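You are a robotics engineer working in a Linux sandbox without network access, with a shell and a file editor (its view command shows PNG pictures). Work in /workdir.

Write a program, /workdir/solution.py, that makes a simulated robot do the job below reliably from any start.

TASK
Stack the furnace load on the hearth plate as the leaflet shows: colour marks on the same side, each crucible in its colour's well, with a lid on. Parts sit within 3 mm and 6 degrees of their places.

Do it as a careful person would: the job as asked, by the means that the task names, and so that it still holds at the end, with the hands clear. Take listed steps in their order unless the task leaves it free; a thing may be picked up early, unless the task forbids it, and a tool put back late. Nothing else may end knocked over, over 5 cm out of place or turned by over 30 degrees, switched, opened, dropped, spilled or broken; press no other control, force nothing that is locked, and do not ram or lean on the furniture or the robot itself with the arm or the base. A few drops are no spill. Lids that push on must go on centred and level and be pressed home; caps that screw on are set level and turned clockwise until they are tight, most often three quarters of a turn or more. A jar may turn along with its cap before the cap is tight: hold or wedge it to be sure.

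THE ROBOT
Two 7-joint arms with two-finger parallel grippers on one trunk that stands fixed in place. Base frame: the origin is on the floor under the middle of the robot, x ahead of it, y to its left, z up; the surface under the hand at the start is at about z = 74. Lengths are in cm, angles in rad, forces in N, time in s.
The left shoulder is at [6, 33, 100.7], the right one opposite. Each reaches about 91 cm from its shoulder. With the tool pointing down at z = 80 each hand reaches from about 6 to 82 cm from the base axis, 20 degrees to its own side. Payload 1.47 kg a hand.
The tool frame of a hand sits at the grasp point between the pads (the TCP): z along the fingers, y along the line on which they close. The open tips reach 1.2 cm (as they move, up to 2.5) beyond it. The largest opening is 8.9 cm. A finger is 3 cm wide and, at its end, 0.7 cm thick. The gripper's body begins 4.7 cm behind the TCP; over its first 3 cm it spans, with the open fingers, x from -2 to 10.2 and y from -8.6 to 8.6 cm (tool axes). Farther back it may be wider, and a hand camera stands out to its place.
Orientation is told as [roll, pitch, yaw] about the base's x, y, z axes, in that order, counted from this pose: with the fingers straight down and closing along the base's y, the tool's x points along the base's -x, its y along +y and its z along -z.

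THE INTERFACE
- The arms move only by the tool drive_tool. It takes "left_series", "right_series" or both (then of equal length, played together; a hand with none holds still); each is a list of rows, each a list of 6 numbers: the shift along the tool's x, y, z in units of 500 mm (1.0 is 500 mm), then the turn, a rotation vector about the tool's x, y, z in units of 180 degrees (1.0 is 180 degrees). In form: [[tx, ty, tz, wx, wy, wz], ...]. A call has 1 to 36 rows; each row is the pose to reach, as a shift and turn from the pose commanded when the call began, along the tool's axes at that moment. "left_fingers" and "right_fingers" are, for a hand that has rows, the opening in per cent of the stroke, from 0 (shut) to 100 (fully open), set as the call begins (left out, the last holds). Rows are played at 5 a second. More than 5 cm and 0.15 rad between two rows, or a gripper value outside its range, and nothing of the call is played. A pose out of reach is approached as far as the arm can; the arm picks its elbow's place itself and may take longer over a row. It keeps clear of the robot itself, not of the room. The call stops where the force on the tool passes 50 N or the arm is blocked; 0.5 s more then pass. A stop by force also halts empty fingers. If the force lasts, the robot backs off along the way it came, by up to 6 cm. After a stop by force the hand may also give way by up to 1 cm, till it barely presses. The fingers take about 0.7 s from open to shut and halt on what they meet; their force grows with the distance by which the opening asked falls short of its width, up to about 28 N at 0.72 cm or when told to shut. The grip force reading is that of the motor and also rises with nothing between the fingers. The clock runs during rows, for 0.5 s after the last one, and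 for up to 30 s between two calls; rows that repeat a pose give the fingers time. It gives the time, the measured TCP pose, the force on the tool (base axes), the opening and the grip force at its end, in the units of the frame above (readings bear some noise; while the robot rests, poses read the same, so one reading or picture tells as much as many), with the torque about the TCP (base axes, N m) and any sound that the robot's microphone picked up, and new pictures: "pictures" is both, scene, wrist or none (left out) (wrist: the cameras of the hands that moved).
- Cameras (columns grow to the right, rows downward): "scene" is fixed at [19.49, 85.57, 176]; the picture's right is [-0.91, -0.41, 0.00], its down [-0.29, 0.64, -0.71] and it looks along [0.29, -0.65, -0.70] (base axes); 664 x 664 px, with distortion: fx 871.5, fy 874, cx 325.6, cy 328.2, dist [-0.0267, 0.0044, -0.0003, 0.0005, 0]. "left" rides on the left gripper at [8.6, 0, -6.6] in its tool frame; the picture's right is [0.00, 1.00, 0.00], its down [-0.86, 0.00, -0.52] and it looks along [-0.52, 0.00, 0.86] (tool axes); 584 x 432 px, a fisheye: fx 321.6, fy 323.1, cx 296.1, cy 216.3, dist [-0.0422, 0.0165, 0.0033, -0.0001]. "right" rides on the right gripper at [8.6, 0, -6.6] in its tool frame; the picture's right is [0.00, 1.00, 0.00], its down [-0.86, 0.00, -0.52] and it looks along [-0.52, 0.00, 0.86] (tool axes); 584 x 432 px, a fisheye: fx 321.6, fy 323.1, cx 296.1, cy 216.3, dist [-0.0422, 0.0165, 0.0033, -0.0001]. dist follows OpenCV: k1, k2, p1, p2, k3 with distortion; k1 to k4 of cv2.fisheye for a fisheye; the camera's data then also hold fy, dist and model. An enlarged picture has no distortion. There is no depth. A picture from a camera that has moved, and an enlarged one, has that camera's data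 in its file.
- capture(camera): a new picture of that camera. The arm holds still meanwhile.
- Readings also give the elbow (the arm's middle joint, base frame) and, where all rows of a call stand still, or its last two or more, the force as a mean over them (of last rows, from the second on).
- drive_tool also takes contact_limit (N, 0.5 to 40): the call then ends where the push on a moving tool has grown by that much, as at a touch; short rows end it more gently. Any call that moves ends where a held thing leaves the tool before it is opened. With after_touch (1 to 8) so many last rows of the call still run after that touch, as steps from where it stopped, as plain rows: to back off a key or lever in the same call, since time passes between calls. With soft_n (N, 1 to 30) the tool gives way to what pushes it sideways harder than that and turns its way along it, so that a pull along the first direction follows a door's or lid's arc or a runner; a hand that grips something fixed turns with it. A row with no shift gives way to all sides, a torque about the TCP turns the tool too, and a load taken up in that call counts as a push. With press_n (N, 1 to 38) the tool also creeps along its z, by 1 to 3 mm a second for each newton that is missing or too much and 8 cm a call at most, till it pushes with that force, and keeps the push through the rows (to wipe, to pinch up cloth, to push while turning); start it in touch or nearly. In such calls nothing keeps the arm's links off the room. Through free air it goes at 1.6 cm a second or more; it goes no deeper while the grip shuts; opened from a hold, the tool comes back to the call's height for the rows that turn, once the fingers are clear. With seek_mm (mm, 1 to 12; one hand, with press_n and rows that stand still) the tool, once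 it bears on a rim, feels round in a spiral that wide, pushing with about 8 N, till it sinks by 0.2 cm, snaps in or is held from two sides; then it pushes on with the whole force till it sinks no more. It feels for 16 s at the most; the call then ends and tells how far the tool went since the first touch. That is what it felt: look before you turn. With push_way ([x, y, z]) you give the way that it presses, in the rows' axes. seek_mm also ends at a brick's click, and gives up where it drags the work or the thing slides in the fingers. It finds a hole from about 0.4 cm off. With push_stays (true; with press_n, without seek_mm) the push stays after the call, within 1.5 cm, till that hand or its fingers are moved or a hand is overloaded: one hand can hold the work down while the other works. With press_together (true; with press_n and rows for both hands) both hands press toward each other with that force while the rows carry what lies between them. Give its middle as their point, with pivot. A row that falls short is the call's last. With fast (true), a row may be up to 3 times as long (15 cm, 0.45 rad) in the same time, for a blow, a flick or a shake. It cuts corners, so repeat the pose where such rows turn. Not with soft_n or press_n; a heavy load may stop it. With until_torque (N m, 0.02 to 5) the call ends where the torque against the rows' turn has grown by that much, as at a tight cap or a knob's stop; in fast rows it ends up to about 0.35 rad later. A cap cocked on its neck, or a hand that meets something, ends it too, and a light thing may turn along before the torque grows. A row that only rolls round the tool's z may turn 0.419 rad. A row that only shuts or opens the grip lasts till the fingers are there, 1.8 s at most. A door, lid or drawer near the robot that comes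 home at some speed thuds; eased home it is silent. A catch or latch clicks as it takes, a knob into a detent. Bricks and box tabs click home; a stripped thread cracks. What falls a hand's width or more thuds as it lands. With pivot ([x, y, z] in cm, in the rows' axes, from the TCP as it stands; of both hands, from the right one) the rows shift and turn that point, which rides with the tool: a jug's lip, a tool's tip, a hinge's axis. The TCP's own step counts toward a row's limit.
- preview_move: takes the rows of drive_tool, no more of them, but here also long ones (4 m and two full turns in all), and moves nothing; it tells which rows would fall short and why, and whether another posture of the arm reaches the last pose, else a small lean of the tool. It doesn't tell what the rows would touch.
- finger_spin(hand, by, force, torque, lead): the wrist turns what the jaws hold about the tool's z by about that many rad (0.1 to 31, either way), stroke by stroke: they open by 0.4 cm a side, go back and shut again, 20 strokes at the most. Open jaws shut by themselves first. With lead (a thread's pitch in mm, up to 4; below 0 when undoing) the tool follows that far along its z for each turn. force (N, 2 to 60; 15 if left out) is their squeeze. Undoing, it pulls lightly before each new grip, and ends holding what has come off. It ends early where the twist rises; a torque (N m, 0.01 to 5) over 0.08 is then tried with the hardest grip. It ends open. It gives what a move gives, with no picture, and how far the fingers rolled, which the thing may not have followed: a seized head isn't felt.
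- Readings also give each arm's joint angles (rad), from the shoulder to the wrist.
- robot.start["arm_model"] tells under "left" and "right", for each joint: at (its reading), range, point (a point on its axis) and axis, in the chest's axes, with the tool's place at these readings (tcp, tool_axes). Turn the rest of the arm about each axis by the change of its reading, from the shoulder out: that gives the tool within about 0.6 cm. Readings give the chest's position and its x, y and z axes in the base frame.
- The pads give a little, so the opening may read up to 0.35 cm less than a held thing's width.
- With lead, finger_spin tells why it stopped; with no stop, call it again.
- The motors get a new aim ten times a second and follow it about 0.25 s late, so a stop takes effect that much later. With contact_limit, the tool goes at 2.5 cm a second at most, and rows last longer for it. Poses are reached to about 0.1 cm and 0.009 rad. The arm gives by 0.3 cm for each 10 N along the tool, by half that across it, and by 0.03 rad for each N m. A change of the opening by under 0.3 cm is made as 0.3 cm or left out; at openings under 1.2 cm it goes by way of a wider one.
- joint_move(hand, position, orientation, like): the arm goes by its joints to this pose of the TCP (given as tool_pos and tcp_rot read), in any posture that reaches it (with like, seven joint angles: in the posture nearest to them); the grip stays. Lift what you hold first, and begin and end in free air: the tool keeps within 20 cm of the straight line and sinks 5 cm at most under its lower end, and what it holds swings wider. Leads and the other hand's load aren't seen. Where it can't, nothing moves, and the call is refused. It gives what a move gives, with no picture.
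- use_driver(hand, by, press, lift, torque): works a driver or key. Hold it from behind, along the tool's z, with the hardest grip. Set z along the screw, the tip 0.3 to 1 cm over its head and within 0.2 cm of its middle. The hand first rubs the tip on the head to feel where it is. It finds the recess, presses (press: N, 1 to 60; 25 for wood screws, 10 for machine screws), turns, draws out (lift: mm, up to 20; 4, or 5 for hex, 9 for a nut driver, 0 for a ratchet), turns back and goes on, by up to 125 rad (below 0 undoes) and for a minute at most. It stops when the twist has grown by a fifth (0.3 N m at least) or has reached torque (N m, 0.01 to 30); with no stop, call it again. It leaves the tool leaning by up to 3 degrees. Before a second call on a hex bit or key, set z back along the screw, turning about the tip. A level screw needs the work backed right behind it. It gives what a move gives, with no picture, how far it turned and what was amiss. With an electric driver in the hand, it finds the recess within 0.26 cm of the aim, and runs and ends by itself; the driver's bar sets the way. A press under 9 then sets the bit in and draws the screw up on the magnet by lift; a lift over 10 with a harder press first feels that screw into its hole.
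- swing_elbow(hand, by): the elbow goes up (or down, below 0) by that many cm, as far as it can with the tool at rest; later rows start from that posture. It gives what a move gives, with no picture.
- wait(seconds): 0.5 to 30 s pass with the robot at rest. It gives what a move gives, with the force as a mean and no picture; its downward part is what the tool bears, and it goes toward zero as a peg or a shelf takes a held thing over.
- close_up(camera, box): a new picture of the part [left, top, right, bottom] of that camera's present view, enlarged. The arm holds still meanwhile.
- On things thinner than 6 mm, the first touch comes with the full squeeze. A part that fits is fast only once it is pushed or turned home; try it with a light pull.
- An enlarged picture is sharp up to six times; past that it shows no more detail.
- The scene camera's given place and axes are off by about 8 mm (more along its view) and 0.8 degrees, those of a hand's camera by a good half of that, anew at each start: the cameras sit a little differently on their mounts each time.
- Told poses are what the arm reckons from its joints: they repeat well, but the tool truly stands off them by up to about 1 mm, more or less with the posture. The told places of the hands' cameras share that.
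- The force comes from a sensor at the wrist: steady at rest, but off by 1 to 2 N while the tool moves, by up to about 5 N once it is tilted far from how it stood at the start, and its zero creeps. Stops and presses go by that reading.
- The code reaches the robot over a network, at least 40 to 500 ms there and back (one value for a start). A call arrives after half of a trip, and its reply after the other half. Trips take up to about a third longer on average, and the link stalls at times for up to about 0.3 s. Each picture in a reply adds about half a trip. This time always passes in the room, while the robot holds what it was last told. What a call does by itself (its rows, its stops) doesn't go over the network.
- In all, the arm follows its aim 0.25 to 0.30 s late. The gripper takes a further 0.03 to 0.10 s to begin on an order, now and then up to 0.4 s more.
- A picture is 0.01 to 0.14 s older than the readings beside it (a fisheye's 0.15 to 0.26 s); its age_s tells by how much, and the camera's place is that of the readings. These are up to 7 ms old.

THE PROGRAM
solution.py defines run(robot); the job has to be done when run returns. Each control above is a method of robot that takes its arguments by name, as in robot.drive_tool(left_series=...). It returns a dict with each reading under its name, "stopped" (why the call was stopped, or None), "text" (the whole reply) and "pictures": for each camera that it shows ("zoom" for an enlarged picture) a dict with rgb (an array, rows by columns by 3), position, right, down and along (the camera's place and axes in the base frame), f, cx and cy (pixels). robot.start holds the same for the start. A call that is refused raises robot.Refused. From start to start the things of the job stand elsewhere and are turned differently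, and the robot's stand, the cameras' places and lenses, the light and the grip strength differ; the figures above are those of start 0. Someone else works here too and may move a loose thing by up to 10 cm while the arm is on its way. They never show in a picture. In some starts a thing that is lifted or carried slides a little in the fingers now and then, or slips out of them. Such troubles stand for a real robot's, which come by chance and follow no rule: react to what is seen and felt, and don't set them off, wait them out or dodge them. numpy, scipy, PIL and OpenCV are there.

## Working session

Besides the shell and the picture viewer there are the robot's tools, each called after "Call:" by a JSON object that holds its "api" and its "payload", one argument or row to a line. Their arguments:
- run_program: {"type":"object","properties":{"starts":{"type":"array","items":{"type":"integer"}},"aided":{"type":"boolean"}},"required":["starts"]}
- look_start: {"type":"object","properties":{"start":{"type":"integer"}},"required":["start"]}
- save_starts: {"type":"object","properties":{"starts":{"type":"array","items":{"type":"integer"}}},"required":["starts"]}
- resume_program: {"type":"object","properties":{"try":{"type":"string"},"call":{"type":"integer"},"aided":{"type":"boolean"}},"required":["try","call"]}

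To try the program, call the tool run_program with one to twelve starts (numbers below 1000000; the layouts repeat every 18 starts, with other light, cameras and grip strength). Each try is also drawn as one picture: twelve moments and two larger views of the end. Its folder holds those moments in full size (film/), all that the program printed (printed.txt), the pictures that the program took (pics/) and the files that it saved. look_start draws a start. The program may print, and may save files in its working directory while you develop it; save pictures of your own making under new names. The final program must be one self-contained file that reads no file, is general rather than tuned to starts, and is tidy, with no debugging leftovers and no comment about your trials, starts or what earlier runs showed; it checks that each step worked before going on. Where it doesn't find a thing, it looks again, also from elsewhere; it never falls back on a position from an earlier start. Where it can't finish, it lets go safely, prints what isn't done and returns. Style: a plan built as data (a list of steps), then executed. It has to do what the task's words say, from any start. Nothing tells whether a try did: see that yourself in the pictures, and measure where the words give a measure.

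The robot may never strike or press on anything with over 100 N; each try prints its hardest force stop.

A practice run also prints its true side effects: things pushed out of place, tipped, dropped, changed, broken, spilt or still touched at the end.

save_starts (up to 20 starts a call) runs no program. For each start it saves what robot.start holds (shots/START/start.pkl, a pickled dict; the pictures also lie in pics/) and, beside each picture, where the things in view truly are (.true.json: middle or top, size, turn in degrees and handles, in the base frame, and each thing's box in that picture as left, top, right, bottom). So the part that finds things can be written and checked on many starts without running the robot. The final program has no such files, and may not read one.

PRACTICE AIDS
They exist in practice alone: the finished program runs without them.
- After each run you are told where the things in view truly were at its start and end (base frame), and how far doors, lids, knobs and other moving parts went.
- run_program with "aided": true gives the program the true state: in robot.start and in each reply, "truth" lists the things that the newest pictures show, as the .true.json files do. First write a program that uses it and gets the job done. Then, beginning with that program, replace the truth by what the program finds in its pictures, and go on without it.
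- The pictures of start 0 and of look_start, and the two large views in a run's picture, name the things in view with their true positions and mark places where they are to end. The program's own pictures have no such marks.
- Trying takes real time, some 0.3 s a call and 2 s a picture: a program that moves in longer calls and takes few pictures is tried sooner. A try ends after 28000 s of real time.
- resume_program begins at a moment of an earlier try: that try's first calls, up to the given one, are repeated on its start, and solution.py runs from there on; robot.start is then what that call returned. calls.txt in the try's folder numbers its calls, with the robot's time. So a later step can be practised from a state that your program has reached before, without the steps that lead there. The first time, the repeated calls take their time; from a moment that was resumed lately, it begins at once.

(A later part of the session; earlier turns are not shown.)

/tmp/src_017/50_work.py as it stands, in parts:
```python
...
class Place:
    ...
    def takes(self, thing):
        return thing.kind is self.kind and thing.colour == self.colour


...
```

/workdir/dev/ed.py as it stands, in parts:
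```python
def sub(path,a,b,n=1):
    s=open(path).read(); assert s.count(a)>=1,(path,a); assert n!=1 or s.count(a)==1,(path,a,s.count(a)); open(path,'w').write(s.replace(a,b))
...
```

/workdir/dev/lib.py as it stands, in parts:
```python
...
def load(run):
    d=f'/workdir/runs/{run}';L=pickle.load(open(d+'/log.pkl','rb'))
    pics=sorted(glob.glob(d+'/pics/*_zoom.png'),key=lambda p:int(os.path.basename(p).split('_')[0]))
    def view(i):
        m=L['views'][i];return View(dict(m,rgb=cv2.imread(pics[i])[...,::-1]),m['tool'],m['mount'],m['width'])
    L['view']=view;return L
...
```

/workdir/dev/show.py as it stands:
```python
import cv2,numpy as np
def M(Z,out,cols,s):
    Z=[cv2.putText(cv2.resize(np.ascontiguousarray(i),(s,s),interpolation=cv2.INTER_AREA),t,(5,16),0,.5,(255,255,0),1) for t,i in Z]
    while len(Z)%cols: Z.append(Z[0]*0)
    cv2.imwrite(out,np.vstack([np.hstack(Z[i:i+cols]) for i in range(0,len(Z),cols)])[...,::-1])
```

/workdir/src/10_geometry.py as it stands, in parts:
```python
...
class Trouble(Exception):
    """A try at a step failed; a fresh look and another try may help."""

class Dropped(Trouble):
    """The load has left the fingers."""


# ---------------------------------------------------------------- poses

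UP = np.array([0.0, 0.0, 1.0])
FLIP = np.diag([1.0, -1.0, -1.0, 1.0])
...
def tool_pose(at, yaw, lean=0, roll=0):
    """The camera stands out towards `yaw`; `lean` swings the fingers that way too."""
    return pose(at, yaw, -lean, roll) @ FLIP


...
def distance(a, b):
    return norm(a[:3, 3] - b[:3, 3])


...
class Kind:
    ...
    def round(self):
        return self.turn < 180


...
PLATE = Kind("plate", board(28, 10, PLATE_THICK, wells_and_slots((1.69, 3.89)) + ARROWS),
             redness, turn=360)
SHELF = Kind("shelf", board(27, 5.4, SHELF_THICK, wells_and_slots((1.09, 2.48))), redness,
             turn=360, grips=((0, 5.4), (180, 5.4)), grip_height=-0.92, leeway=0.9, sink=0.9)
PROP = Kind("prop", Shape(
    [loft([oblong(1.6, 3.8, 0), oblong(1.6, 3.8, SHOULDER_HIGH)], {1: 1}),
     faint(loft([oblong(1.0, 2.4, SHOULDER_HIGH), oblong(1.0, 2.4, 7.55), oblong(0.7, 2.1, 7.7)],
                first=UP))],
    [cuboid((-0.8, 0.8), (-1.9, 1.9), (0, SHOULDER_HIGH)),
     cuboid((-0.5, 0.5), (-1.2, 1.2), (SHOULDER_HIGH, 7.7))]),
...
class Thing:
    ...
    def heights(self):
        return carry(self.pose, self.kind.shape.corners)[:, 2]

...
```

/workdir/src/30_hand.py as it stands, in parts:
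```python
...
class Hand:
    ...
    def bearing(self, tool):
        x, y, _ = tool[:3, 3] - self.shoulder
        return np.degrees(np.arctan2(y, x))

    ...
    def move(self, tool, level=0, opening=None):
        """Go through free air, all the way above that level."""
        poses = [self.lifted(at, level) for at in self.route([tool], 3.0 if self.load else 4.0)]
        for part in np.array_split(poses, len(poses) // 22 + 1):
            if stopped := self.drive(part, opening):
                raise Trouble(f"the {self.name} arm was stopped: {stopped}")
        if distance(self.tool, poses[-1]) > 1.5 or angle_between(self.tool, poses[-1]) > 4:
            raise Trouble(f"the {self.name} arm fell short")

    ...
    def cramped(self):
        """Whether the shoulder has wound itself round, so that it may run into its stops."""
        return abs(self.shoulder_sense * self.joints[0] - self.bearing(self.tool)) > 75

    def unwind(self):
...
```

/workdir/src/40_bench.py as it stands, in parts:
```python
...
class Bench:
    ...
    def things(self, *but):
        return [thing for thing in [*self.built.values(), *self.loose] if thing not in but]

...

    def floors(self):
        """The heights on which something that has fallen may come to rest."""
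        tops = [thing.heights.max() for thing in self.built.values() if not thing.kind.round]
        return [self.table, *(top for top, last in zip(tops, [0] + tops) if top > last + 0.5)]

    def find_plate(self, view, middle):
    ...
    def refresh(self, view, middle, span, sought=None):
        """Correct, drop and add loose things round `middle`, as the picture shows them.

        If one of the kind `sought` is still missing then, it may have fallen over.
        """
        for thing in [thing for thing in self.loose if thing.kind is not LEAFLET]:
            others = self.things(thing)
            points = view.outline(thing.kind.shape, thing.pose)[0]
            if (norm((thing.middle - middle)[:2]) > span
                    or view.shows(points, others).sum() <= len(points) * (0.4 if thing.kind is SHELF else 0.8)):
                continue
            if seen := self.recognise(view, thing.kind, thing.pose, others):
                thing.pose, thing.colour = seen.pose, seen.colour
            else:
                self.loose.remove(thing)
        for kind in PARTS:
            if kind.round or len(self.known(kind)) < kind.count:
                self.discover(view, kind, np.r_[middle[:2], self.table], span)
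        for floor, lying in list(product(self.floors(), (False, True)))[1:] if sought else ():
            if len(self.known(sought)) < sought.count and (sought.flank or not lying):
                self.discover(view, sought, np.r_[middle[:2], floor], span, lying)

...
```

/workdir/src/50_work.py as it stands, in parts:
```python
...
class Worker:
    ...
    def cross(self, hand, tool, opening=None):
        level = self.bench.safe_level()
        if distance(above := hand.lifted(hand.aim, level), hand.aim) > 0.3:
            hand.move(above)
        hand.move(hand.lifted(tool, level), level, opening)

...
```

```bash
cd /workdir; cat src/50_work.py; cat dev/hook.py
```

```text
# ---------------------------------------------------------------- choosing grasps

COLLIDES = 70   # the cost of a pose at which the hand would touch something
DETOUR = 20     # the cost of putting a part down to take it anew


@dataclass
class Grasp:
    hand: Hand
    thing: Thing
    local: np.ndarray   # the pose of the tool in the frame of the thing
    width: float
    cost: float
    direct: bool        # whether the part can go straight to its place in this hold

    @property
    def tool(self):
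        return self.thing.pose @ self.local


def holds(kind):
    """The ways to hold a part, as: pose of the tool in its frame, width, drawback.

    Leaning, off its middle or askew, the hand reaches farther.
    """
    if kind is SHELF:
        variants = [*product((0, 10, 20, 30, 40), (0, 1, 2), (0,)),
                    *product((30, 40), (2,), (-10, -5, 5, 10))]
    else:
        variants = [(lean, -0.6 * np.sign(lean) * (kind in (LID, RING)), 0)
                    for lean in (0, 10, 20, 30, -10, -20)]
    for (yaw, width), (lean, offset, skew) in product(kind.grips, variants):
        height = kind.grip_height + 1.35 * abs(np.sin(np.radians(lean)))
        tips = pose(yaw=yaw) @ tool_pose((-offset, 0, height), skew, lean)
        drawback = (lean / 15) ** 2 * (3 if kind in (LID, RING) else 1) + (lean < 0)
        yield (tips @ pose((0, 0, -tip_length(width))), width + 0.02 * abs(skew),
               drawback + abs(offset) + abs(skew))


def lying_holds(kind):
    """The like for a part that lies: holds in which it can be stood up, or else laid down anew."""
    for lean in (-30, 55, 70, 90, 110):
        past_axis = kind.flank - 0.2 - 1.4 * abs(np.cos(np.radians(lean)))
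        tips = tool_pose((np.sign(lean) * past_axis, 0, kind.grip_height + 0.6), 0, lean)
        width = dict(kind.grips)[0]
        yield tips @ pose((0, 0, -tip_length(width))), width, 0


def awkwardness(hand, tool, opening, target, obstacles):
    """What speaks against a pose of the tool: reach, twist, room and the camera's sight."""
    spare = min(hand.spare(tool), hand.spare(raised(tool, 10)))
    twist = abs(hand.twist(tool))
    _, pitch, roll = angles_of(tool)
    if spare < 0.4 or twist > 140 or abs(roll) > 25 or not -75 < pitch < 40:
        return np.inf
    skin = carry(tool, gripper(round(opening, 1)).skin)
    gap = min((thing.gap(skin) for thing in obstacles), default=3)
    blocked = hidden(carry(tool, MOUNT[:3, 3]), target, obstacles).mean()
    return (0.6 * max(2.5 - spare, 0) + (twist / 100) ** 2 + (roll / 12) ** 2
            + 4 * max(1.3 - gap, 0) ** 2 + COLLIDES * (gap < 0.15) + 5 * blocked)


def best_turn(hand, kind, at, local, opening, obstacles, shunned=()):
    """The best of the turns that leave a part as it is, for a tool at `local`; with its cost.

    Poses of the tool like those in `shunned` cost more.
    """
    target = carry(at, kind.shape.corners)
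    turns = [pose(yaw=yaw) for yaw in range(0, 360, kind.turn)]
    costs = [awkwardness(hand, tool, opening, target, obstacles)
             + 3 * sum(distance(tool, bad) < 2 and angle_between(tool, bad) < 25 for bad in shunned)
             for tool in (at @ turn @ local for turn in turns)]
    return turns[np.argmin(costs)], min(costs)


# ---------------------------------------------------------------- the work

STATIONS = ((60, 0), (60, 28), (60, -30), (50, 14), (50, -14), (62, 44), (62, -46), (68, 14),
            (68, -16), (45, 36), (45, -36))
TRIES = 8


class Worker:
    def __init__(self, robot):
        self.robot = robot
        self.hands = [Hand(robot, "left", 1), Hand(robot, "right", -1)]
        self.bench = Bench()
        self.busy = None    # the hand that is not parked
        self.done = set()   # the names of the steps that have worked
        self.places = []    # the places that have been filled
        self.shunned = []   # poses of a tool at which something went wrong
        self.stations = deque(STATIONS)
        self.offers = 0     # how many more times the load may be brought to its place

    def execute(self, plan):
        """Always do the first step that is not done; a look may find one undone again."""
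        failures = Counter()
        while step := next((step for step in plan if step.name not in self.done), None):
            try:
                getattr(self, step.action)(*step.arguments)
                self.done.add(step.name)
            except (Trouble, self.robot.Refused) as trouble:
                print(f"{step.name}: {trouble}")
                failures[step.name] += 1
                if failures[step.name] == TRIES:
                    raise

    # moving about

    def travel(self, hand, tool, opening=None):
        """Go up, across and to a safe height over `tool`, once the other hand has made room."""
        if self.busy is not hand or (hand.cramped and not hand.load):
            self.withdraw()
        self.busy = hand
        self.cross(hand, tool, opening)

    def cross(self, hand, tool, opening=None):
        level = self.bench.safe_level()
        if distance(above := hand.lifted(hand.aim, level), hand.aim) > 0.3:
            hand.move(above)
        hand.move(hand.lifted(tool, level), level, opening)

    def descend(self, hand, tool):
        """Come straight down to the pose; tell whether something was touched on the way."""
        above = hand.lifted(tool, self.bench.safe_level())
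        if distance(hand.tool, above) > 0.3 or angle_between(hand.tool, above) > 1:
            self.cross(hand, tool)
        return hand.feel(above, tool)

    def park(self, hand):
        self.cross(hand, tool_pose((52, 60 * hand.side, self.bench.table + 24), 30 * hand.side))
        if abs(hand.joints[2]) > 35 and not hand.load:
            hand.unwind()

    def withdraw(self):
        if self.busy:
            self.park(self.busy)
        self.busy = None

    def unfold(self):
        for hand in self.hands:
            height = max(hand.tool[2, 3], self.bench.table + 24)
            hand.move(tool_pose((*hand.tool[:2, 3], height), hand.bearing(hand.tool)))
            self.park(hand)

    # looking round

    def free_hand(self, y):
        """An empty hand with which to look at something that far to the left."""
        return min(self.hands, key=lambda hand: 100 * bool(hand.load) - hand.side * np.clip(y, -40, 40)
                   - 16 * (hand is self.busy))

    def look_at(self, hand, target, yaw, lean, away, box=WIDE):
        self.travel(hand, hand.drawn_in(aimed(target, yaw, lean, away), 2), FULL_OPENING)
        return hand.look(box)

    def overview(self, x, y):
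        return self.look_at(self.free_hand(y), (min(x, 66), y, self.bench.table), 0, 31, 32)

    def survey(self):
        """Find the plate, and make sure that what has been put on it still sits right."""
        bench = self.bench
        stations = [thing.middle[:2] for thing in bench.known(PLATE)] + list(STATIONS)
        if not any(bench.find_plate(self.overview(*spot), spot) for spot in stations):
            raise Trouble("the plate was not found")
        places = [place for place in self.places if not self.covered(place)]
        if places:
            middle = np.mean([bench.seat(place)[:3, 3] for place in places], axis=0)
            view = self.look_at(self.free_hand(middle[1]), middle, 0, 0, 24)
            bench.find_plate(view, middle[:2])
            for place in places:
                if bench.sits(view, place) is False:
                    self.confirm(place)

    def covered(self, place):
        """Whether something has been put on or over that place."""
        later = self.places[self.places.index(place) + 1:]
        return any(other.base == place.name or other.kind is SHELF for other in later)

    def confirm(self, place):
        """Look at a doubtful part from other sides. If it does not sit, it has to be put anew."""
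        bench, thing = self.bench, self.bench.built[place.name]
        hand, large = self.free_hand(thing.middle[1]), thing.kind is SHELF
        for yaw in (-40, 40):
            view = self.look_at(hand, thing.middle, hand.bearing(thing.pose) + yaw, 10,
                                24 if large else 16, WIDE if large else MEDIUM)
            if bench.sits(view, place):
                return
        self.places.remove(place)
        self.done.discard(place.name)
        bench.loose.append(bench.built.pop(place.name))
        raise Trouble(f"the {place.name} does not sit right")

    def calibrate(self, index):
        hand, bench = self.hands[index], self.bench
        plate = bench.built["plate"]
        views = [self.look_at(hand, plate.middle, hand.bearing(plate.pose) + yaw * hand.side, lean, 24)
                 for yaw, lean in ((100, 0), (40, 40), (0, -5), (-50, 30), (-100, 0))]
        self.done.discard(FIND_PLATE)
        hand.calibrate(views, plate)
        self.done.add(FIND_PLATE)
        bench.table = plate.pose[2, 3] - PLATE_THICK

    def scout(self, x, y, sought):
        self.bench.refresh(self.overview(x, y), np.array([min(x, 66) + 4, y, 0]), 24, sought)

    def search(self, found, sought=None):
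        """Look at the table from one station after the other, till `found()` holds."""
        if sought and self.busy and not found():
            self.scout(*self.busy.tool[:2, 3], sought)
        for _ in STATIONS:
            if not found():
                self.scout(*self.stations[0], sought)
                self.stations.rotate(-1)

    def take_stock(self):
        self.search(lambda: all(len(self.bench.known(kind)) >= kind.count for kind in PARTS))

    # picking

    def parts_for(self, place):
        return [thing for thing in self.bench.loose if place.takes(thing)]

    def placing(self, hand, place, local, width):
        """How best to turn a part that is held at `local` in its place, and what that costs."""
        seat = self.bench.seat(place)
        skin = carry(seat, place.kind.shape.skin)
        obstacles = [thing for thing in self.bench.things() if thing.gap(skin) > 0.3]
        return best_turn(hand, place.kind, seat, local, width + 0.8, obstacles)

    def choose(self, place):
        """The part, hand and grasp that are least awkward, both to take it and to place it.

        Where no grasp will do for both, one that gets the part to a spare place is chosen.
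        """
        kind, bench, grasps = place.kind, self.bench, []
        spare, bed = bench.spare_place(kind), bench.spare_place(kind, lying=True)
        for goal, lying, detours in ((place, False, 0), (spare, False, 1), (spare, True, 1),
                                     (bed, True, 2)):
            things = [thing for thing in self.parts_for(place) if thing.lying == lying]
            ways = (lying_holds if lying else holds)(kind) if things else ()
            for hand, (local, width, drawback) in product(self.hands, ways):
                cost = drawback + DETOUR * detours
                if cost > min((grasp.cost for grasp in grasps), default=np.inf):
                    continue
                cost += self.placing(hand, goal, local, width)[1]
                for thing in things if cost < np.inf else ():
                    turn, taking = best_turn(hand, kind, thing.pose, local, width + kind.leeway,
                                             bench.things(thing), self.shunned)
                    taking += distance(thing.pose, bench.seat(place)) / 15 + 2 * thing.misses
                    grasps.append(
                        Grasp(hand, thing, turn @ local, width, cost + taking, goal is place))
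        best = min(grasps, key=lambda grasp: grasp.cost, default=None)
        if best is None or best.cost == np.inf:
            bench.loose = [thing for thing in bench.loose if not place.takes(thing)]
            raise Trouble("no hand can reach the part")
        return best

    def approach(self, place):
        """Bring a hand over a part for the place, and make sure that it still stands there."""
        bench = self.bench
        for _ in range(TRIES):
            self.search(lambda: self.parts_for(place), place.kind)
            if not self.parts_for(place):
                raise Trouble("the part was not found")
            grasp = self.choose(place)
            hand, thing, middle = grasp.hand, grasp.thing, grasp.thing.middle
            self.travel(hand, grasp.tool, grasp.width + thing.kind.leeway)
            before = {other: other.pose for other in bench.loose}
            bench.refresh(hand.look(WIDE if thing.kind is SHELF else MEDIUM), middle, 14)
            if thing in self.parts_for(place) and all(
                    other in before and distance(other.pose, before[other]) < 0.7
                    for other in bench.loose if norm(other.middle - middle) < 9):
                return grasp
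        raise Trouble("the part does not stay where it is")

    def pick(self, grasp):
        hand, thing, kind = grasp.hand, grasp.thing, grasp.thing.kind
        thing.misses += 1
        self.shunned.append(grasp.tool)
        if self.descend(hand, raised(grasp.tool, 0.7)):
            raise Trouble("the fingers met something on the way down")
        found = self.bench.measure(hand.look(WIDE if kind is SHELF else NEAR), kind, thing.pose,
                                   self.bench.things(thing))
        if found.support < 0.7:
            raise Trouble("the part is not between the fingers")
        thing.pose = found.pose
        hand.feel(grasp.tool)
        if distance(hand.tool, grasp.tool) > min(0.1 + 0.25 * thing.misses, 0.75):
            raise Trouble("the fingers do not get round the part")
        hand.set_fingers(0)
        if abs(hand.width - grasp.width) > 0.45:
            hand.set_fingers(grasp.width + kind.leeway)
            raise Trouble("the fingers did not close on the part")
        self.bench.loose.remove(thing)
        hand.take(thing)
        thing.misses, self.shunned, self.offers = 0, [], 2 if grasp.direct else 0

    def fetch(self, place):
        """The hand with a part for the place, in a hold in which it may go in."""
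        for _ in range(TRIES):
            hand = next((hand for hand in self.hands if hand.load), None)
            if hand is None:
                self.pick(self.approach(place))
            elif self.offers and place.takes(hand.load):
                self.offers -= 1
                return hand
            else:
                self.set_aside(hand)
        raise Trouble("the part cannot be held in a way that suits its place")

    # placing

    def sight_load(self, hand, view):
        """Measure how the load lies in the fingers, where it may have slid up or down."""
        load, axes = hand.load, pose(yaw=angles_of(hand.tool)[0])
        fits = []
        for slides in ((0, -0.35, -0.7, -1.05), (0.4, 0.8, 1.2, -1.4)):
            fits += [fit(view, load.kind.shape, raised(load.pose, slide), HELD, axes=axes)
                     for slide in slides]
            found = max(fits, key=lambda found: found.support - 0.1 * distance(found.pose, load.pose))
            if found.support > 0.75:
                break
        if found.support < 0.6:
            raise Trouble("the part does not show in the fingers")
        load.pose, hand.grip = found.pose, inv(hand.tool) @ found.pose

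    def sight_base(self, hand, view, place):
        base = self.bench.built[place.base]
        others = self.bench.things(base) + [hand.load]
        found = fit(view, base.kind.shape, base.pose, (1, 1, 0.1, 0.01, 0.01, 2), others)
        if found.share < 0.12:
            return
        if found.support < 0.45:
            self.done.discard(FIND_PLATE)
            raise Trouble(f"the {place.base} is not where it was")
        if base.kind is PLATE:
            self.bench.move_plate(found.pose)
        else:
            base.pose = found.pose

    def lower(self, hand, place):
        """Bring the load into its place, and let go once it is felt to be home."""
        kind, bench = place.kind, self.bench
        large = kind is SHELF

        def goal(height=0.0):
            return raised(bench.seat(place) @ turn @ inv(hand.grip), height)

        def home():
            return hand.tool[2, 3] < goal(0.5 * kind.sink)[2, 3]

        for _ in range(2):
            turn, cost = self.placing(hand, place, inv(hand.grip), hand.width)
            if cost > COLLIDES:
                raise Trouble("the part cannot be placed as it is held")
            grip = hand.grip
            short = np.copysign(7 * large, hand.tool[0, 3] - goal()[0, 3])
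            self.travel(hand, shifted(goal(), [short, 0, 0]))
            view = hand.look(WIDE if large else MEDIUM)
            self.sight_load(hand, view)
            self.sight_base(hand, view, place)
            if angle_between(grip, hand.grip) < 5:
                break
        if self.descend(hand, goal(kind.sink + 1.0)):
            raise Trouble("the part met something on the way down")
        view = hand.look(WIDE if large else NEAR)
        self.sight_load(hand, view)
        if not large:
            self.sight_base(hand, view, place)
        hand.move(goal(kind.sink + 0.4))
        hand.feel(goal(-0.3), stride=0.2)
        down = list(hand.tool[2, :3] * -1)
        if not home():
            hand.drive([hand.aim] * 12, press_n=6, soft_n=1, push_way=down)
        if not home() and kind is not RING:
            hand.drive([hand.aim] * 3, press_n=8, seek_mm=3, push_way=down)
        if not home():
            raise Trouble("the part does not go into its place")
        return self.let_go(hand)

    def let_go(self, hand):
        thing, hand.load = hand.load, None
        self.bench.loose.append(thing)
        hand.set_fingers(hand.width + 0.8)
        hand.move(raised(hand.aim, 5))
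        return thing

    def set_aside(self, hand):
        """Stand the load on the table by feel or, if the hold does not allow that, lay it there."""
        for lying in (False, True):
            spare = self.bench.spare_place(hand.load.kind, lying)
            turn, cost = self.placing(hand, spare, inv(hand.grip), hand.width)
            if cost < COLLIDES:
                break
        else:
            raise Trouble("the part cannot be put down as it is held")
        goal = self.bench.seat(spare) @ turn @ inv(hand.grip)
        self.travel(hand, goal)
        if not self.descend(hand, raised(goal, 1)):
            hand.feel(raised(goal, -1), stride=0.2)
        self.let_go(hand)

    def put(self, place):
        try:
            hand = self.fetch(place)
            thing = self.lower(hand, place)
        except Dropped:
            self.done.discard(FIND_PLATE)
            self.scout(*self.busy.tool[:2, 3], place.kind)
            raise
        self.bench.loose.remove(thing)
        self.bench.built[place.name] = thing
        self.places.append(place)
        if not self.bench.sits(hand.look(WIDE if thing.kind is SHELF else NEAR), place):
            self.confirm(place)

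    def give_up(self):
        """Put down what is held, at a spare place or else where it is, and take the hands away."""
        for hand in self.hands:
            with suppress(Trouble, self.robot.Refused):
                if hand.load:
                    self.set_aside(hand)
            with suppress(Trouble, self.robot.Refused):
                if hand.load:
                    hand.feel(raised(hand.aim, self.bench.table - hand.load.heights.min()))
                    self.let_go(hand)
        with suppress(Trouble, self.robot.Refused):
            self.withdraw()


def run(robot):
    worker, plan = Worker(robot), make_plan()
    try:
        worker.execute(plan)
    except Exception as error:
        undone = [step.name for step in plan if step.name not in worker.done]
        print(f"Giving up ({error}). Not done: {', '.join(undone)}")
        worker.give_up()


# ======== development hook
import pickle as _pk, time as _tm, traceback as _tb, sys as _sys
np.set_printoptions(precision=2, suppress=True, linewidth=200)
_L = dict(views=[], fits=[], calls=[]); _F = None; _T = [0]
def _p(*a):
    print(f'{_T[0]:6.1f}', *a, file=_F, flush=True)
def _ps(T):
    e = Rotation.from_matrix(T[:3, :3]).as_euler('ZYX', degrees=True)
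    return f'[{T[0,3]:.2f} {T[1,3]:.2f} {T[2,3]:.2f}|{e[0]:.1f} {e[1]:.1f} {e[2]:.1f}]'
_view_init = View.__init__
def _vi(self, picture, tool, mount, width):
    _view_init(self, picture, tool, mount, width); self.n = len(_L['views'])
    _L['views'].append(dict(f=picture['f'], cx=picture['cx'], cy=picture['cy'], tool=tool, mount=mount, width=width, who=_sys._getframe(2).f_code.co_name))
View.__init__ = _vi
_fit = fit
def fit(view, shape, start, slack, others=(), reach=0.3, axes=np.eye(4), **k):
    f = _fit(view, shape, start, slack, others, reach, axes, **k)
    name = next((k.name for k in (PLATE, *PARTS) if k.shape is shape), 'lid')
    fr = _sys._getframe(1); who = []
    while fr and len(who) < 5:
        if not fr.f_code.co_name.startswith(('<', 'best_of', '_')): who.append(fr.f_code.co_name)
        fr = fr.f_back
    _L['fits'].append(dict(view=view.n, kind=name, start=start, slack=slack, reach=reach, axes=axes, pose=f.pose, support=f.support, share=f.share, who=who, others=[(o.kind.name, o.pose) for o in others]))
    if 'recognise' not in who and who[0] not in ('calibrate', 'find_plate', 'sits') and who[0] != 'sight_load' and (who[0] != 'measure' or slack == LEVEL):
        _p(f'    v{view.n} {who[0]} {name}', _ps(f.pose), 'd', f.pose[:3, 3] - start[:3, 3], 'tool', (inv(view.tool) @ f.pose)[:3, 3], f's{f.support:.2f} sh{f.share:.2f}')
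    return f
class _Robot:
    def __init__(s, r): s.r = r; s.start = r.start; s.Refused = r.Refused
    def __getattr__(s, n):
        def call(**k):
            r = getattr(s.r, n)(**k); _T[0] = r.get('time', _T[0]) or _T[0]
            _L['calls'].append((n, k, {a: b for a, b in r.items() if a != 'pictures'}))
            if n == 'drive_tool':
                h = 'left' if 'left_series' in k else 'right'
                if r['stopped'] or 'press_n' in k or 'contact_limit' in k or 'reach' in r['text'] or h + '_fingers' in k and len(k[h + '_series']) == 3:
                    _p(f"  c{len(_L['calls'])} {h}", {a: b for a, b in k.items() if 'series' not in a and a != 'push_way'}, r[h + '_tool_pos'], 'w', r[h + '_gripper_width'], 'F', r[h + '_contact_force'], 'TOUCH' if 'changed by as much' in (r['stopped'] or '') else r['stopped'] or '', ' '.join(l for l in r['text'].split('\n') if not l.startswith(('time', 'left_', 'right_', 'chest', 'stopped', 'stops so far')) and 'joints allow' not in l)[:300])
            return r
        return call
def _wrap(cls, name, before=None, after=None):
    old = getattr(cls, name)
    def _w(self, *a, **k):
        if before: before(self, *a, **k)
        try: r = old(self, *a, **k)
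        except Trouble as t:
            _p('!!', name, t); raise
        if after: after(self, r, *a, **k)
        return r
    setattr(cls, name, _w)
_wrap(Worker, 'put', lambda s, step, *a: _p('== STEP', step.name))
_wrap(Worker, 'survey', lambda s: _p('== SURVEY'), lambda s, r: _p('  plate', _ps(s.bench.built['plate'].pose)))
_wrap(Worker, 'calibrate'); _wrap(Worker, 'take_stock')
_wrap(Worker, 'set_aside', lambda s, h: _p('!! set aside'))
_wrap(Worker, 'confirm', lambda s, h: _p('!! confirm', h.name))
_wrap(Bench, 'sits', None, lambda s, r, v, p: _p('  SITS', p.name, r, _ps(inv(s.seat(p)) @ _L['fits'][-1]['pose']), 's%.2f sh%.2f' % (_L['fits'][-1]['support'], _L['fits'][-1]['share'])))
def _g0(s, h, v): s._g = h.load.pose; s._n = len(_L['fits'])
def _g1(s, r, h, v):
    F = _L['fits'][s._n:]; f = next(f for f in F if f['pose'] is h.load.pose); d = h.load.pose[:3, 3] - s._g[:3, 3]
    _p(f'    v{v.n} grip', _ps(h.grip @ FLIP), 'd', d, 's%.2f' % f['support'], 'rival %.2f' % max([g['support'] for g in F if distance(g['pose'], f['pose']) > .2], default=0), 'SLID' if norm(d) > .2 else '')
_wrap(Worker, 'sight_load', _g0, _g1)
_lg = Worker.let_go
def _let_go(s, hand):
    l = _sys._getframe(1).f_locals
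    if callable(l.get('goal')): _p('  SHORT', l['place'].name, (hand.tool - l['goal']())[:3, 3])
    return _lg(s, hand)
Worker.let_go = _let_go
_wrap(Worker, 'choose', None, lambda s, g, *a: g and _p('  grasp', g.hand.name, g.direct, _ps(g.thing.pose), 'tool', angles_of(g.thing.pose @ g.local).round(), 'w', g.width, 'cost', round(g.cost, 1)))
_wrap(Hand, 'calibrate', None, lambda s, r, v, p: _p('mount', s.name, _ps(inv(MOUNT) @ s.mount), 'plate', _ps(p.pose)))
_wrap(Worker, 'take_stock', None, lambda s, r: [_p('  ', t.kind.name, t.colour, _ps(t.pose)) for t in s.bench.things()])
_ref = Bench.refresh
def _refresh(s, view, *a, **k):
    old = list(s.loose); _ref(s, view, *a, **k)
    f = lambda L: [f'{t.colour or t.kind.name}({t.pose[0,3]:.1f},{t.pose[1,3]:.1f},t{tilt_of(t.pose):.0f})' for t in L]
    gone, new = [t for t in old if t not in s.loose], [t for t in s.loose if t not in old]
    if gone or new: _p(f'  v{view.n} refresh gone', *f(gone), 'new', *f(new))
Bench.refresh = _refresh
_run = run
def run(robot):
    global _F
    _F = open('out.txt', 'w'); t = _tm.process_time()
    try: _run(_Robot(robot))
    except BaseException: _p(_tb.format_exc()); print(_tb.format_exc()[-600:])
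    _p('cpu', _tm.process_time() - t)
    _pk.dump(_L, open('log.pkl', 'wb'))
_wrap(Hand, 'unwind', lambda s: _p('  unwind', s.name, s.joints.round()), lambda s, r: _p('   ->', s.joints.round(), _ps(s.tool @ FLIP)))
_wrap(Worker, 'give_up', lambda s: _p('!! GIVE UP', _tb.format_exc()))
import warnings; warnings.simplefilter('ignore')
```

```bash
cd /workdir; ls runs | tail -15; awk '$1>960' runs/022_start6/out.txt | cut -c1-220 | head -90
```

```text
019_start1
019_start2
019_start3
020_start0
020_start11
020_start12
020_start2
020_start4
020_start5
021_start1
021_start3
021_start6
022_start1
022_start3
022_start6
 971.4   c213 right {'contact_limit': 4} [57.05, 7.96, 79.84] w 3.74 F [0.8, -1.0, 0.6]  
 971.4     v65 measure crucible [57.66 7.17 77.09|116.8 75.9 -9.9] d [ 0.02 -0.01 -0.11] tool [-2.35 -0.09  1.73] s0.62 sh1.00
 973.4   c215 right {'contact_limit': 4} [57.09, 7.88, 79.16] w 3.74 F [0.7, -0.9, 0.9] TOUCH 
 975.1   c216 right {'right_fingers': 0.0} [57.09, 7.87, 79.2] w 2.69 F [0.3, -1.3, 1.6]  
 975.1 !! set aside
 989.9   c220 right {'contact_limit': 4} [45.94, -0.32, 78.54] w 2.69 F [0.7, -0.5, 0.1]  
 992.1   c221 right {'contact_limit': 4} [45.97, -0.33, 77.48] w 2.69 F [0.9, -0.4, 0.5] TOUCH 
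 993.7   c222 right {'right_fingers': 39.21348314606741} [45.91, -0.29, 77.47] w 3.46 F [0.6, -0.7, 0.3]  
 995.0   grasp left False [45.80 1.15 75.42|-83.1 88.0 0.6] tool [-84.  33.   0.] w 2.7 cost 21.1
1001.2   unwind right [ 110.  -16. -136.  100.  -12.   69.    8.]
1005.0    -> [-30.  12.  -0. 100.  -0.  69.  -0.] [51.91 -60.02 98.23|-30.3 0.2 -0.2]
1019.6   c231 left {'contact_limit': 4} [46.17, -2.56, 78.1] w 3.74 F [-0.6, 0.3, 0.1]  
1019.6     v67 measure crucible [45.69 1.16 75.56|-82.5 88.0 0.6] d [-0.19  1.08 -0.31] tool [-1.75  0.06  4.18] s0.95 sh1.00
1019.6     v67 measure crucible [45.69 1.17 75.55|-82.5 88.0 0.6] d [-0.02 -0.25  0.09] tool [-1.76  0.06  4.19] s0.92 sh1.00
1021.3   c233 left {'contact_limit': 4} [46.09, -2.48, 77.37] w 3.74 F [-0.3, 0.0, 0.0]  
1023.0   c234 left {'left_fingers': 0.0} [46.1, -2.5, 77.41] w 2.73 F [-0.4, -0.1, -0.2]  
1023.0 !! set aside
1034.7   c237 left {'contact_limit': 4} [44.57, 0.42, 78.99] w 2.73 F [-0.6, 0.6, -1.1]  
1037.0   c238 left {'contact_limit': 4} [44.67, 0.44, 77.92] w 2.73 F [-0.5, 0.7, 0.2] TOUCH 
1038.5   c239 left {'left_fingers': 39.662921348314605} [44.58, 0.5, 77.91] w 3.53 F [-0.4, 0.7, -0.1]  
1039.9   grasp left True [46.02 -0.65 74.18|-38.7 -0.2 -0.0] tool [-39.  -0.  -0.] w 2.7 cost 1.2
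1052.2   c245 left {'contact_limit': 4} [46.15, -0.77, 79.28] w 3.81 F [-0.3, 0.2, -0.3]  
1052.2     v69 measure crucible [46.09 -0.72 74.29|-37.3 -0.0 -0.0] d [-0.19  0.16 -0.31] tool [-0.08 -0.01  4.99] s0.95 sh1.00
1052.2     v69 measure crucible [46.08 -0.71 74.27|-39.1 -0.0 -0.0] d [ 0.07 -0.03  0.07] tool [-0.09 -0.01  5.01] s0.97 sh1.00
1054.0   c247 left {'contact_limit': 4} [46.09, -0.7, 78.46] w 3.81 F [-0.2, 0.6, 0.0]  
1055.5   c248 left {'left_fingers': 0.0} [46.1, -0.71, 78.49] w 2.73 F [-0.4, 0.6, 0.3]  
1059.0   c250 left {} [52.53, 4.5, 88.88] w 2.73 F [-0.3, 0.4, -0.5]  left hand out of reach, approached as far as the arm can: row 4 (row 4: joint 6, 7 at its end (1 is at the shoulder); short by 2.9 cm and 0.105 rad)
1059.0 !! put the left arm fell short
1059.0 == STEP red crucible
1060.0   c251 left {} [52.63, 4.6, 88.88] w 2.73 F [-0.4, 0.4, -0.5]  left hand out of reach, approached as far as the arm can: row 1 (row 1: joint 6, 7 at its end (1 is at the shoulder); short by 2.7 cm and 0.105 rad)
1060.0 !! put the left arm fell short
1060.0 == STEP red crucible
1060.0 !! set aside
1066.7   c253 left {'contact_limit': 4} [45.95, -0.58, 79.49] w 2.73 F [-0.3, 0.4, -0.6]  
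1068.9   c254 left {'contact_limit': 4} [45.95, -0.61, 78.5] w 2.73 F [-0.3, 0.2, 0.3] TOUCH 
1070.4   c255 left {'left_fingers': 39.662921348314605} [45.95, -0.61, 78.5] w 3.6 F [-0.3, 0.1, 0.1]  
1071.8   grasp left True [45.93 -0.60 74.28|-39.0 0.1 -0.1] tool [-39.   0.  -0.] w 2.7 cost 1.2
1082.8   c261 left {'contact_limit': 4} [45.96, -0.61, 79.23] w 3.88 F [-0.1, 0.4, -0.1]  
1082.8     v71 measure crucible [45.94 -0.61 74.30|-40.1 -0.0 -0.0] d [-0.19  0.15 -0.31] tool [-0.01  0.    4.93] s0.95 sh1.00
1082.8     v71 measure crucible [45.93 -0.60 74.27|-42.0 -0.0 -0.0] d [ 0.06 -0.04  0.07] tool [-0.03  0.    4.96] s0.94 sh1.00
1084.4   c263 left {'contact_limit': 4} [45.91, -0.64, 78.47] w 3.88 F [-0.4, 0.2, -0.5]  
1085.9   c264 left {'left_fingers': 0.0} [45.91, -0.64, 78.5] w 2.73 F [-0.4, 0.2, 0.1]  
1089.3   c266 left {} [52.53, 4.48, 88.92] w 2.73 F [-0.7, 0.4, -0.6]  left hand out of reach, approached as far as the arm can: row 4 (row 4: joint 6, 7 at its end (1 is at the shoulder); short by 2.9 cm and 0.105 rad)
1089.3 !! put the left arm fell short
1089.3 == STEP red crucible
1090.4   c267 left {} [52.57, 4.61, 88.96] w 2.73 F [-0.1, 0.1, -0.4]  left hand out of reach, approached as far as the arm can: row 1 (row 1: joint 6, 7 at its end (1 is at the shoulder); short by 2.7 cm and 0.105 rad)
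1090.4 !! put the left arm fell short
1090.4 == STEP red crucible
1090.4 !! set aside
1097.1   c269 left {'contact_limit': 4} [45.93, -0.53, 79.37] w 2.73 F [-0.5, 0.3, -0.3]  
1099.3   c270 left {'contact_limit': 4} [45.95, -0.52, 78.52] w 2.73 F [-0.3, 0.2, 0.0] TOUCH 
1100.9   c271 left {'left_fingers': 39.662921348314605} [45.95, -0.52, 78.52] w 3.6 F [-0.2, 0.3, -0.4]  
1102.2   grasp left True [45.96 -0.51 74.32|-38.5 -0.0 -0.0] tool [-39.  -0.  -0.] w 2.7 cost 1.2
1112.7   c276 left {'contact_limit': 4} [45.93, -0.49, 79.14] w 3.88 F [-0.4, 0.4, 0.0]  
1112.7     v73 measure crucible [45.95 -0.49 74.29|-39.2 -0.0 -0.0] d [-0.21  0.19 -0.31] tool [ 0.01 -0.02  4.85] s0.97 sh1.00
1112.7     v73 measure crucible [45.94 -0.48 74.27|-41.4 -0.0 -0.0] d [ 0.04 -0.    0.07] tool [-0.   -0.02  4.87] s0.97 sh1.00
1114.3   c278 left {'contact_limit': 4} [45.95, -0.49, 78.47] w 3.88 F [-0.7, 0.3, 0.0]  
1115.9   c279 left {'left_fingers': 0.0} [45.95, -0.49, 78.48] w 2.73 F [-0.6, 0.2, 0.1]  
1119.3   c281 left {} [52.49, 4.54, 88.92] w 2.73 F [-0.3, 0.2, -0.3]  left hand out of reach, approached as far as the arm can: row 4 (row 4: joint 6, 7 at its end (1 is at the shoulder); short by 2.9 cm and 0.105 rad)
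1119.3 !! put the left arm fell short
1119.3 !! LOST red crucible
1119.3 == STEP green crucible
1119.3 !! set aside
1126.1   c283 left {'contact_limit': 4} [45.95, -0.72, 79.51] w 2.73 F [-0.4, 0.3, -0.1]  
1128.4   c284 left {'contact_limit': 4} [45.96, -0.75, 78.47] w 2.73 F [-0.4, 0.4, 0.5] TOUCH 
1129.9   c285 left {'left_fingers': 39.662921348314605} [45.96, -0.75, 78.47] w 3.6 F [-0.6, 0.4, 0.2]  
1131.2   grasp left True [53.14 28.35 74.20|-1.5 0.0 -0.0] tool [43.  0. -0.] w 2.7 cost 2.2
1136.7   v74 refresh gone black(53.6,33.7,t0) new
1145.1   c290 left {'contact_limit': 4} [53.17, 28.36, 79.24] w 3.88 F [-0.5, 0.4, -0.1]  
1145.1     v75 measure crucible [53.19 28.28 74.30|-1.1 -0.0 0.0] d [-0.17 -0.13 -0.3 ] tool [-0.05  0.06  4.94] s0.98 sh1.00
1145.1     v75 measure crucible [53.17 28.27 74.27|-2.1 -0.0 0.0] d [0.05 0.09 0.07] tool [-0.07  0.06  4.97] s0.99 sh1.00
1146.8   c292 left {'contact_limit': 4} [53.1, 28.3, 78.38] w 3.88 F [-0.5, 0.5, 0.0]  
1148.3   c293 left {'left_fingers': 0.0} [53.1, 28.3, 78.4] w 2.69 F [-0.3, 0.6, 0.3]  
1152.8   c295 left {} [56.64, 8.19, 89.01] w 2.69 F [-0.7, 0.1, -0.7]  left hand out of reach, approached as far as the arm can: row 8 (row 8: joint 6 at its end (1 is at the shoulder); short by 2.4 cm and 0.035 rad)
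1152.8 !! put the left arm fell short
1152.8 == STEP green crucible
1153.8   c296 left {} [56.6, 7.91, 89.11] w 2.69 F [-0.6, 0.5, -0.4]  left hand out of reach, approached as far as the arm can: row 1 (row 1: joint 6 at its end (1 is at the shoulder); short by 2.3 cm and 0.035 rad)
1153.8 !! put the left arm fell short
1153.8 == STEP green crucible
1153.8 !! set aside
1155.5   c297 left {} [53.69, 2.76, 89.08] w 2.69 F [-0.5, 0.3, -0.6]  left hand out of reach, approached as far as the arm can: row 4 (row 4: joint 6 at its end (1 is at the shoulder); short by 1.7 cm and 0.105 rad)
1155.5 !! set_aside the left arm fell short
1155.5 !! put the left arm fell short
1155.5 == STEP green crucible
1155.5 !! set aside
1156.7   c298 left {} [52.85, 1.02, 89.25] w 2.69 F [-0.7, 0.3, -0.7]  left hand out of reach, approached as far as the arm can: row 2 (row 2: joint 6 at its end (1 is at the shoulder); short by 1.8 cm and 0.122 rad)
1156.7 !! set_aside the left arm fell short
1156.7 !! put the left arm fell short
1156.7 == STEP green crucible
1156.7 !! set aside
```

```bash
cd /workdir; cat dev/lib.py | head -50; python - <<'E'
import pickle, numpy as np
L=pickle.load(open('runs/022_start6/log.pkl','rb'))
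for i,(n,k,r) in enumerate(L['calls']):
    if 222<=i<=268 and 'left_joint angles' in r and ('left_series' in k or k.get('hand')=='left'):
        print(i+1,n,np.degrees(r['left_joint angles']).round(), r['left_tool_pos'], np.degrees(r['left_tcp_rot']).round())
E
python - <<'E'
import pickle,glob,numpy as np
s=pickle.load(open(sorted(glob.glob('/workdir/shots/*/start.pkl'))[0],'rb'))
print(np.degrees(s['arm_model']['left']['range']).round()); print(np.degrees(s['arm_model']['right']['range']).round())
E
```

```text
import glob,pickle,sys,os
_src=''.join(open(f).read() for f in sorted(glob.glob('/workdir/src/[0-9]*.py')))
exec(compile(_src,'src','exec'))
from show import M
np.set_printoptions(precision=3,suppress=True,linewidth=200)
def draw(view,items,blockers=(),scale=1,img=None):
    im=view.image.clip(0,255).astype(np.uint8).copy() if img is None else img
    if scale!=1 and img is None: im=cv2.resize(im,None,fx=scale,fy=scale,interpolation=cv2.INTER_CUBIC)
    for shape,at in items:
        P,T,_=view.outline(shape,at)
        ok=view.shows(P,blockers);P,T=P[ok],T[ok]
        if not len(P):continue
        u,n=view.lefts(P,T);o,c=view.snap(u,n,2)
        for a,b,cc in zip(u,o,c):
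            col=(0,255,0) if abs(b)<1 and cc>.012 else (255,0,0)
            cv2.circle(im,tuple((((a+.5)*scale-.5)*16).round().astype(int)),16,col,-1,cv2.LINE_AA,4)
    return im
def oldviews(run):
    L=pickle.load(open(f'/workdir/runs/{run}/log.pkl','rb'));out=[];S={}
    for t,r in L:
        for h in('left','right'):
            if h+'_tool_pos' in r:
                S[h]=(rigid(r[h+'_tool_pos'],Rotation.from_euler('xyz',r[h+'_tcp_rot']).as_matrix()@np.diag([-1,1,-1])),r[h+'_gripper_width'])
        z=r['pictures'].get('zoom')
        if z is not None and z['rgb'].shape[0]==584:
            h='right' if t.startswith('right') else 'left'
            out.append((t,z,*S[h]))
    return out
_a=np.arcsin(.5172)
MOUNT0=rigid([8.63,0,-6.62],np.array([[0,1,0],[-np.cos(_a),0,-np.sin(_a)],[-np.sin(_a),0,np.cos(_a)]]).T)
def load(run):
    d=f'/workdir/runs/{run}';L=pickle.load(open(d+'/log.pkl','rb'))
    pics=sorted(glob.glob(d+'/pics/*_zoom.png'),key=lambda p:int(os.path.basename(p).split('_')[0]))
    def view(i):
        m=L['views'][i];return View(dict(m,rgb=cv2.imread(pics[i])[...,::-1]),m['tool'],m['mount'],m['width'])
    L['view']=view;return L
KN={k.name:k for k in (PLATE,*PARTS)}
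def others(f): return [Thing(KN[n],p) for n,p in f['others']]
def tool_of(r,h): return rigid(r[h+'_tool_pos'],Rotation.from_euler('xyz',r[h+'_tcp_rot']).as_matrix()*[-1,1,-1])
def crop(v,im,p,r):
    u=v.project(p);r=int(r*v.scale(p));return cv2.getRectSubPix(im,(2*r,2*r),tuple(map(float,u)))
def closeup(v,shape,at,oth=(),r=None,k=3):
    c=carry(at,shape.middle);r=int((r or shape.radius*1.25)*v.scale(c))
    im=cv2.copyMakeBorder(draw(v,[(shape,at)],oth,scale=k),*[r*k]*4,0);x,y=(v.project(c)*k).astype(int).clip(0,584*k)
    return im[y:y+2*r*k,x:x+2*r*k]
def MM(Z,cols=4,s=380,out='a'):
    M([z if isinstance(z,tuple) else ('',z) for z in Z],f'/workdir/v/{out}.png',cols,s)
227 drive_tool [ 30.  46.  31.  73. -35.  98. -20.] [46.2, -2.52, 86.48] [  0. -33.  96.]
229 drive_tool [ 30.  45.  31.  72. -35.  99. -20.] [46.14, -2.5, 87.55] [  0. -33.  96.]
230 drive_tool [ 30.  45.  31.  72. -35.  99. -20.] [46.15, -2.5, 87.53] [  0. -33.  96.]
231 drive_tool [ 31.  52.  28.  76. -37.  90. -17.] [46.17, -2.56, 78.1] [  0. -33.  96.]
233 drive_tool [ 31.  53.  28.  76. -37.  89. -17.] [46.09, -2.48, 77.37] [  0. -33.  96.]
234 drive_tool [ 31.  53.  28.  76. -37.  89. -16.] [46.1, -2.5, 77.41] [  0. -33.  97.]
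235 drive_tool [ 31.  44.  30.  73. -34.  99. -21.] [46.07, -2.51, 87.95] [ -0. -33.  97.]
236 drive_tool [-24.  46.  80. 151.  39. -58. -58.] [44.63, 0.49, 88.44] [  0.  55. 141.]
237 drive_tool [-14.  63.  61. 147.  21. -69. -57.] [44.57, 0.42, 78.99] [  0.  55. 142.]
238 drive_tool [-12.  65.  59. 146.  19. -70. -57.] [44.67, 0.44, 77.92] [  0.  55. 141.]
239 drive_tool [-13.  64.  59. 146.  19. -70. -57.] [44.58, 0.5, 77.91] [  0.  55. 141.]
240 drive_tool [-17.  56.  68. 149.  28. -66. -57.] [44.55, 0.48, 82.85] [  0.  55. 141.]
241 drive_tool [-22.  48.  77. 150.  36. -60. -57.] [44.66, 0.45, 87.31] [  0.  55. 141.]
242 drive_tool [  11.   64.   70.   69.  122.  -83. -146.] [45.98, -0.67, 87.23] [  0.   0. 141.]
244 drive_tool [  11.   64.   70.   67.  121.  -83. -145.] [46.18, -0.74, 87.2] [  0.   0. 142.]
245 drive_tool [  11.   69.   66.   73.  118.  -75. -142.] [46.15, -0.77, 79.28] [  0.   0. 142.]
247 drive_tool [  10.   70.   66.   73.  117.  -74. -143.] [46.09, -0.7, 78.46] [  0.   0. 141.]
248 drive_tool [  10.   70.   66.   73.  117.  -74. -143.] [46.1, -0.71, 78.49] [  0.   0. 141.]
249 drive_tool [  11.   63.   72.   66.  122.  -85. -147.] [46.03, -0.7, 88.98] [  0.   0. 141.]
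250 drive_tool [   8.   74.   83.   54.  107.  -95. -175.] [52.53, 4.5, 88.88] [ -0.   0. 124.]
251 drive_tool [   7.   73.   84.   55.  107.  -94. -175.] [52.63, 4.6, 88.88] [ -0.   1. 123.]
252 drive_tool [  10.   66.   76.   67.  118.  -87. -145.] [45.89, -0.67, 89.03] [  0.   0. 141.]
253 drive_tool [   9.   72.   71.   74.  113.  -78. -141.] [45.95, -0.58, 79.49] [  0.   0. 141.]
254 drive_tool [   9.   72.   70.   74.  113.  -77. -141.] [45.95, -0.61, 78.5] [  0.   0. 141.]
255 drive_tool [   9.   72.   70.   74.  113.  -77. -141.] [45.95, -0.61, 78.5] [  0.   0. 141.]
256 drive_tool [   9.   69.   73.   73.  116.  -81. -142.] [45.9, -0.57, 83.51] [  0.   0. 141.]
257 drive_tool [  10.   67.   75.   69.  117.  -85. -144.] [45.89, -0.69, 87.19] [  0.   0. 141.]
258 drive_tool [  10.   67.   75.   69.  117.  -85. -144.] [45.9, -0.67, 87.17] [  0.   0. 141.]
260 drive_tool [  10.   67.   75.   69.  117.  -85. -145.] [46.01, -0.6, 87.18] [  0.   0. 140.]
261 drive_tool [   9.   72.   71.   74.  113.  -78. -142.] [45.96, -0.61, 79.23] [  0.   0. 140.]
263 drive_tool [   9.   72.   70.   75.  113.  -77. -142.] [45.91, -0.64, 78.47] [ -0.   0. 140.]
264 drive_tool [   9.   72.   70.   75.  113.  -77. -142.] [45.91, -0.64, 78.5] [ -0.   0. 140.]
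265 drive_tool [  10.   65.   76.   68.  118.  -87. -146.] [45.96, -0.6, 89.04] [ -0.   0. 140.]
266 drive_tool [   8.   74.   84.   54.  106.  -95. -176.] [52.53, 4.48, 88.92] [ -0.   0. 123.]
267 drive_tool [   7.   73.   85.   56.  106.  -94. -175.] [52.57, 4.61, 88.96] [ -0.   1. 122.]
268 drive_tool [  10.   66.   76.   67.  117.  -88. -145.] [45.9, -0.59, 88.91] [ -1.  -0. 141.]
269 drive_tool [   9.   72.   71.   75.  113.  -78. -141.] [45.93, -0.53, 79.37] [ -0.   0. 141.]
[[-175.  175.]
 [-116.  118.]
 [-175.  175.]
 [  -3.  181.]
 [-175.  175.]
 [ -95.  178.]
 [-175.  175.]]
[[-175.  175.]
 [-116.  118.]
 [-175.  175.]
 [  -3.  181.]
 [-175.  175.]
 [ -95.  178.]
 [-175.  175.]]
```

```bash
cd /workdir; cp -r src /tmp/src_022; cat dev/ed.py; python - <<'E'
import sys; sys.path.insert(0,'dev')
from ed import *
sub(G,'''class Dropped(Trouble):
    """The load has left the fingers."""
''','''class Dropped(Trouble):
    """The load has left the fingers."""


class FellShort(Trouble):
    """The arm has not got as far as it was sent."""
''')
sub(H,'''raise Trouble(f"the {self.name} arm fell short")''','''raise FellShort(f"the {self.name} arm fell short")''')
sub(H,'''        """Whether the shoulder has wound itself round, so that it may run into its stops."""
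        return abs(self.shoulder_sense * self.joints[0] - self.bearing(self.tool)) > 75
''','''        """Whether the shoulder has wound round or the wrist has flipped, towards their stops."""
        winding = self.shoulder_sense * self.joints[0] - self.bearing(self.tool)
        return abs(winding) > 75 or self.joints[5] < 0
''')
sub(W,'''        self.cross(hand, tool_pose((52, 60 * hand.side, self.bench.table + 24), 30 * hand.side))
        if abs(hand.joints[2]) > 35 and not hand.load:
''','''        with suppress(FellShort):
            self.cross(hand, tool_pose((52, 60 * hand.side, self.bench.table + 24), 30 * hand.side))
        if (hand.cramped or abs(hand.joints[2]) > 35) and not hand.load:
''')
sub(W,'''        return [thing for thing in self.bench.loose if place.takes(thing)]
''','''        """The parts that will do; one that already lies on the place has to be the one."""
        parts, seat = list(filter(place.takes, self.bench.loose)), self.bench.seat(place)
        return [thing for thing in parts if distance(thing.pose, seat) < 2.5] or parts
''')
sub(B,'''    def floors(self):
        """The heights on which something that has fallen may come to rest."""
        tops = [thing.heights.max() for thing in self.built.values() if not thing.kind.round]
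        return [self.table, *(top for top, last in zip(tops, [0] + tops) if top > last + 0.5)]
''','''    def floors(self, kind):
        """The heights on which a thing that has fallen may come to rest."""
        bearers = map(self.known, (PLATE, PROP if kind is SHELF else SHELF))
        return [self.table, *(things[0].heights.max() for things in bearers if things)]
''')
sub(B,'self.floors()','self.floors(sought)')
E
python - <<'E'
import pickle,glob,numpy as np
m=[]
for f in sorted(glob.glob('/workdir/runs/01[5-7]_*/log.pkl')):
    L=pickle.load(open(f,'rb'))
    if not isinstance(L,dict): continue
    J=np.degrees([[r['left_joint angles'][5],r['right_joint angles'][5]] for n,k,r in L['calls'] if 'left_joint angles' in r and 'right_joint angles' in r])
    print(f.split('/')[-2],J.min(0).round(),end='; ')
E
```

```text
def sub(path,a,b,n=1):
    s=open(path).read(); assert s.count(a)>=1,(path,a); assert n!=1 or s.count(a)==1,(path,a,s.count(a)); open(path,'w').write(s.replace(a,b))
def between(path,a,b,new):
    s=open(path).read(); i=s.index(a); j=s.index(b,i); open(path,'w').write(s[:i]+new+s[j:])
G,V,H,B,W=['/workdir/src/'+n for n in('10_geometry.py','20_vision.py','30_hand.py','40_bench.py','50_work.py')]
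015_start10 [10. 16.]; 015_start11 [19. 17.]; 015_start13 [18. 18.]; 015_start14 [11. 17.]; 015_start15 [18. 19.]; 015_start17 [18. 18.]; 015_start4 [11. 18.]; 015_start5 [18. 17.]; 015_start6 [26. 17.]; 015_start7 [23. 17.]; 015_start8 [18. 20.]; 015_start9 [18. 19.]; 016_start10 [16. 17.]; 016_start17 [22. 18.]; 017_start18 [18. 17.]; 017_start20 [11. 17.]; 017_start21 [18. 17.]; 017_start27 [17. 17.]; 017_start28 [10. 17.]; 017_start30 [18. 18.]; 017_start34 [17. 17.]; 017_start35 [14. 17.]; 
```

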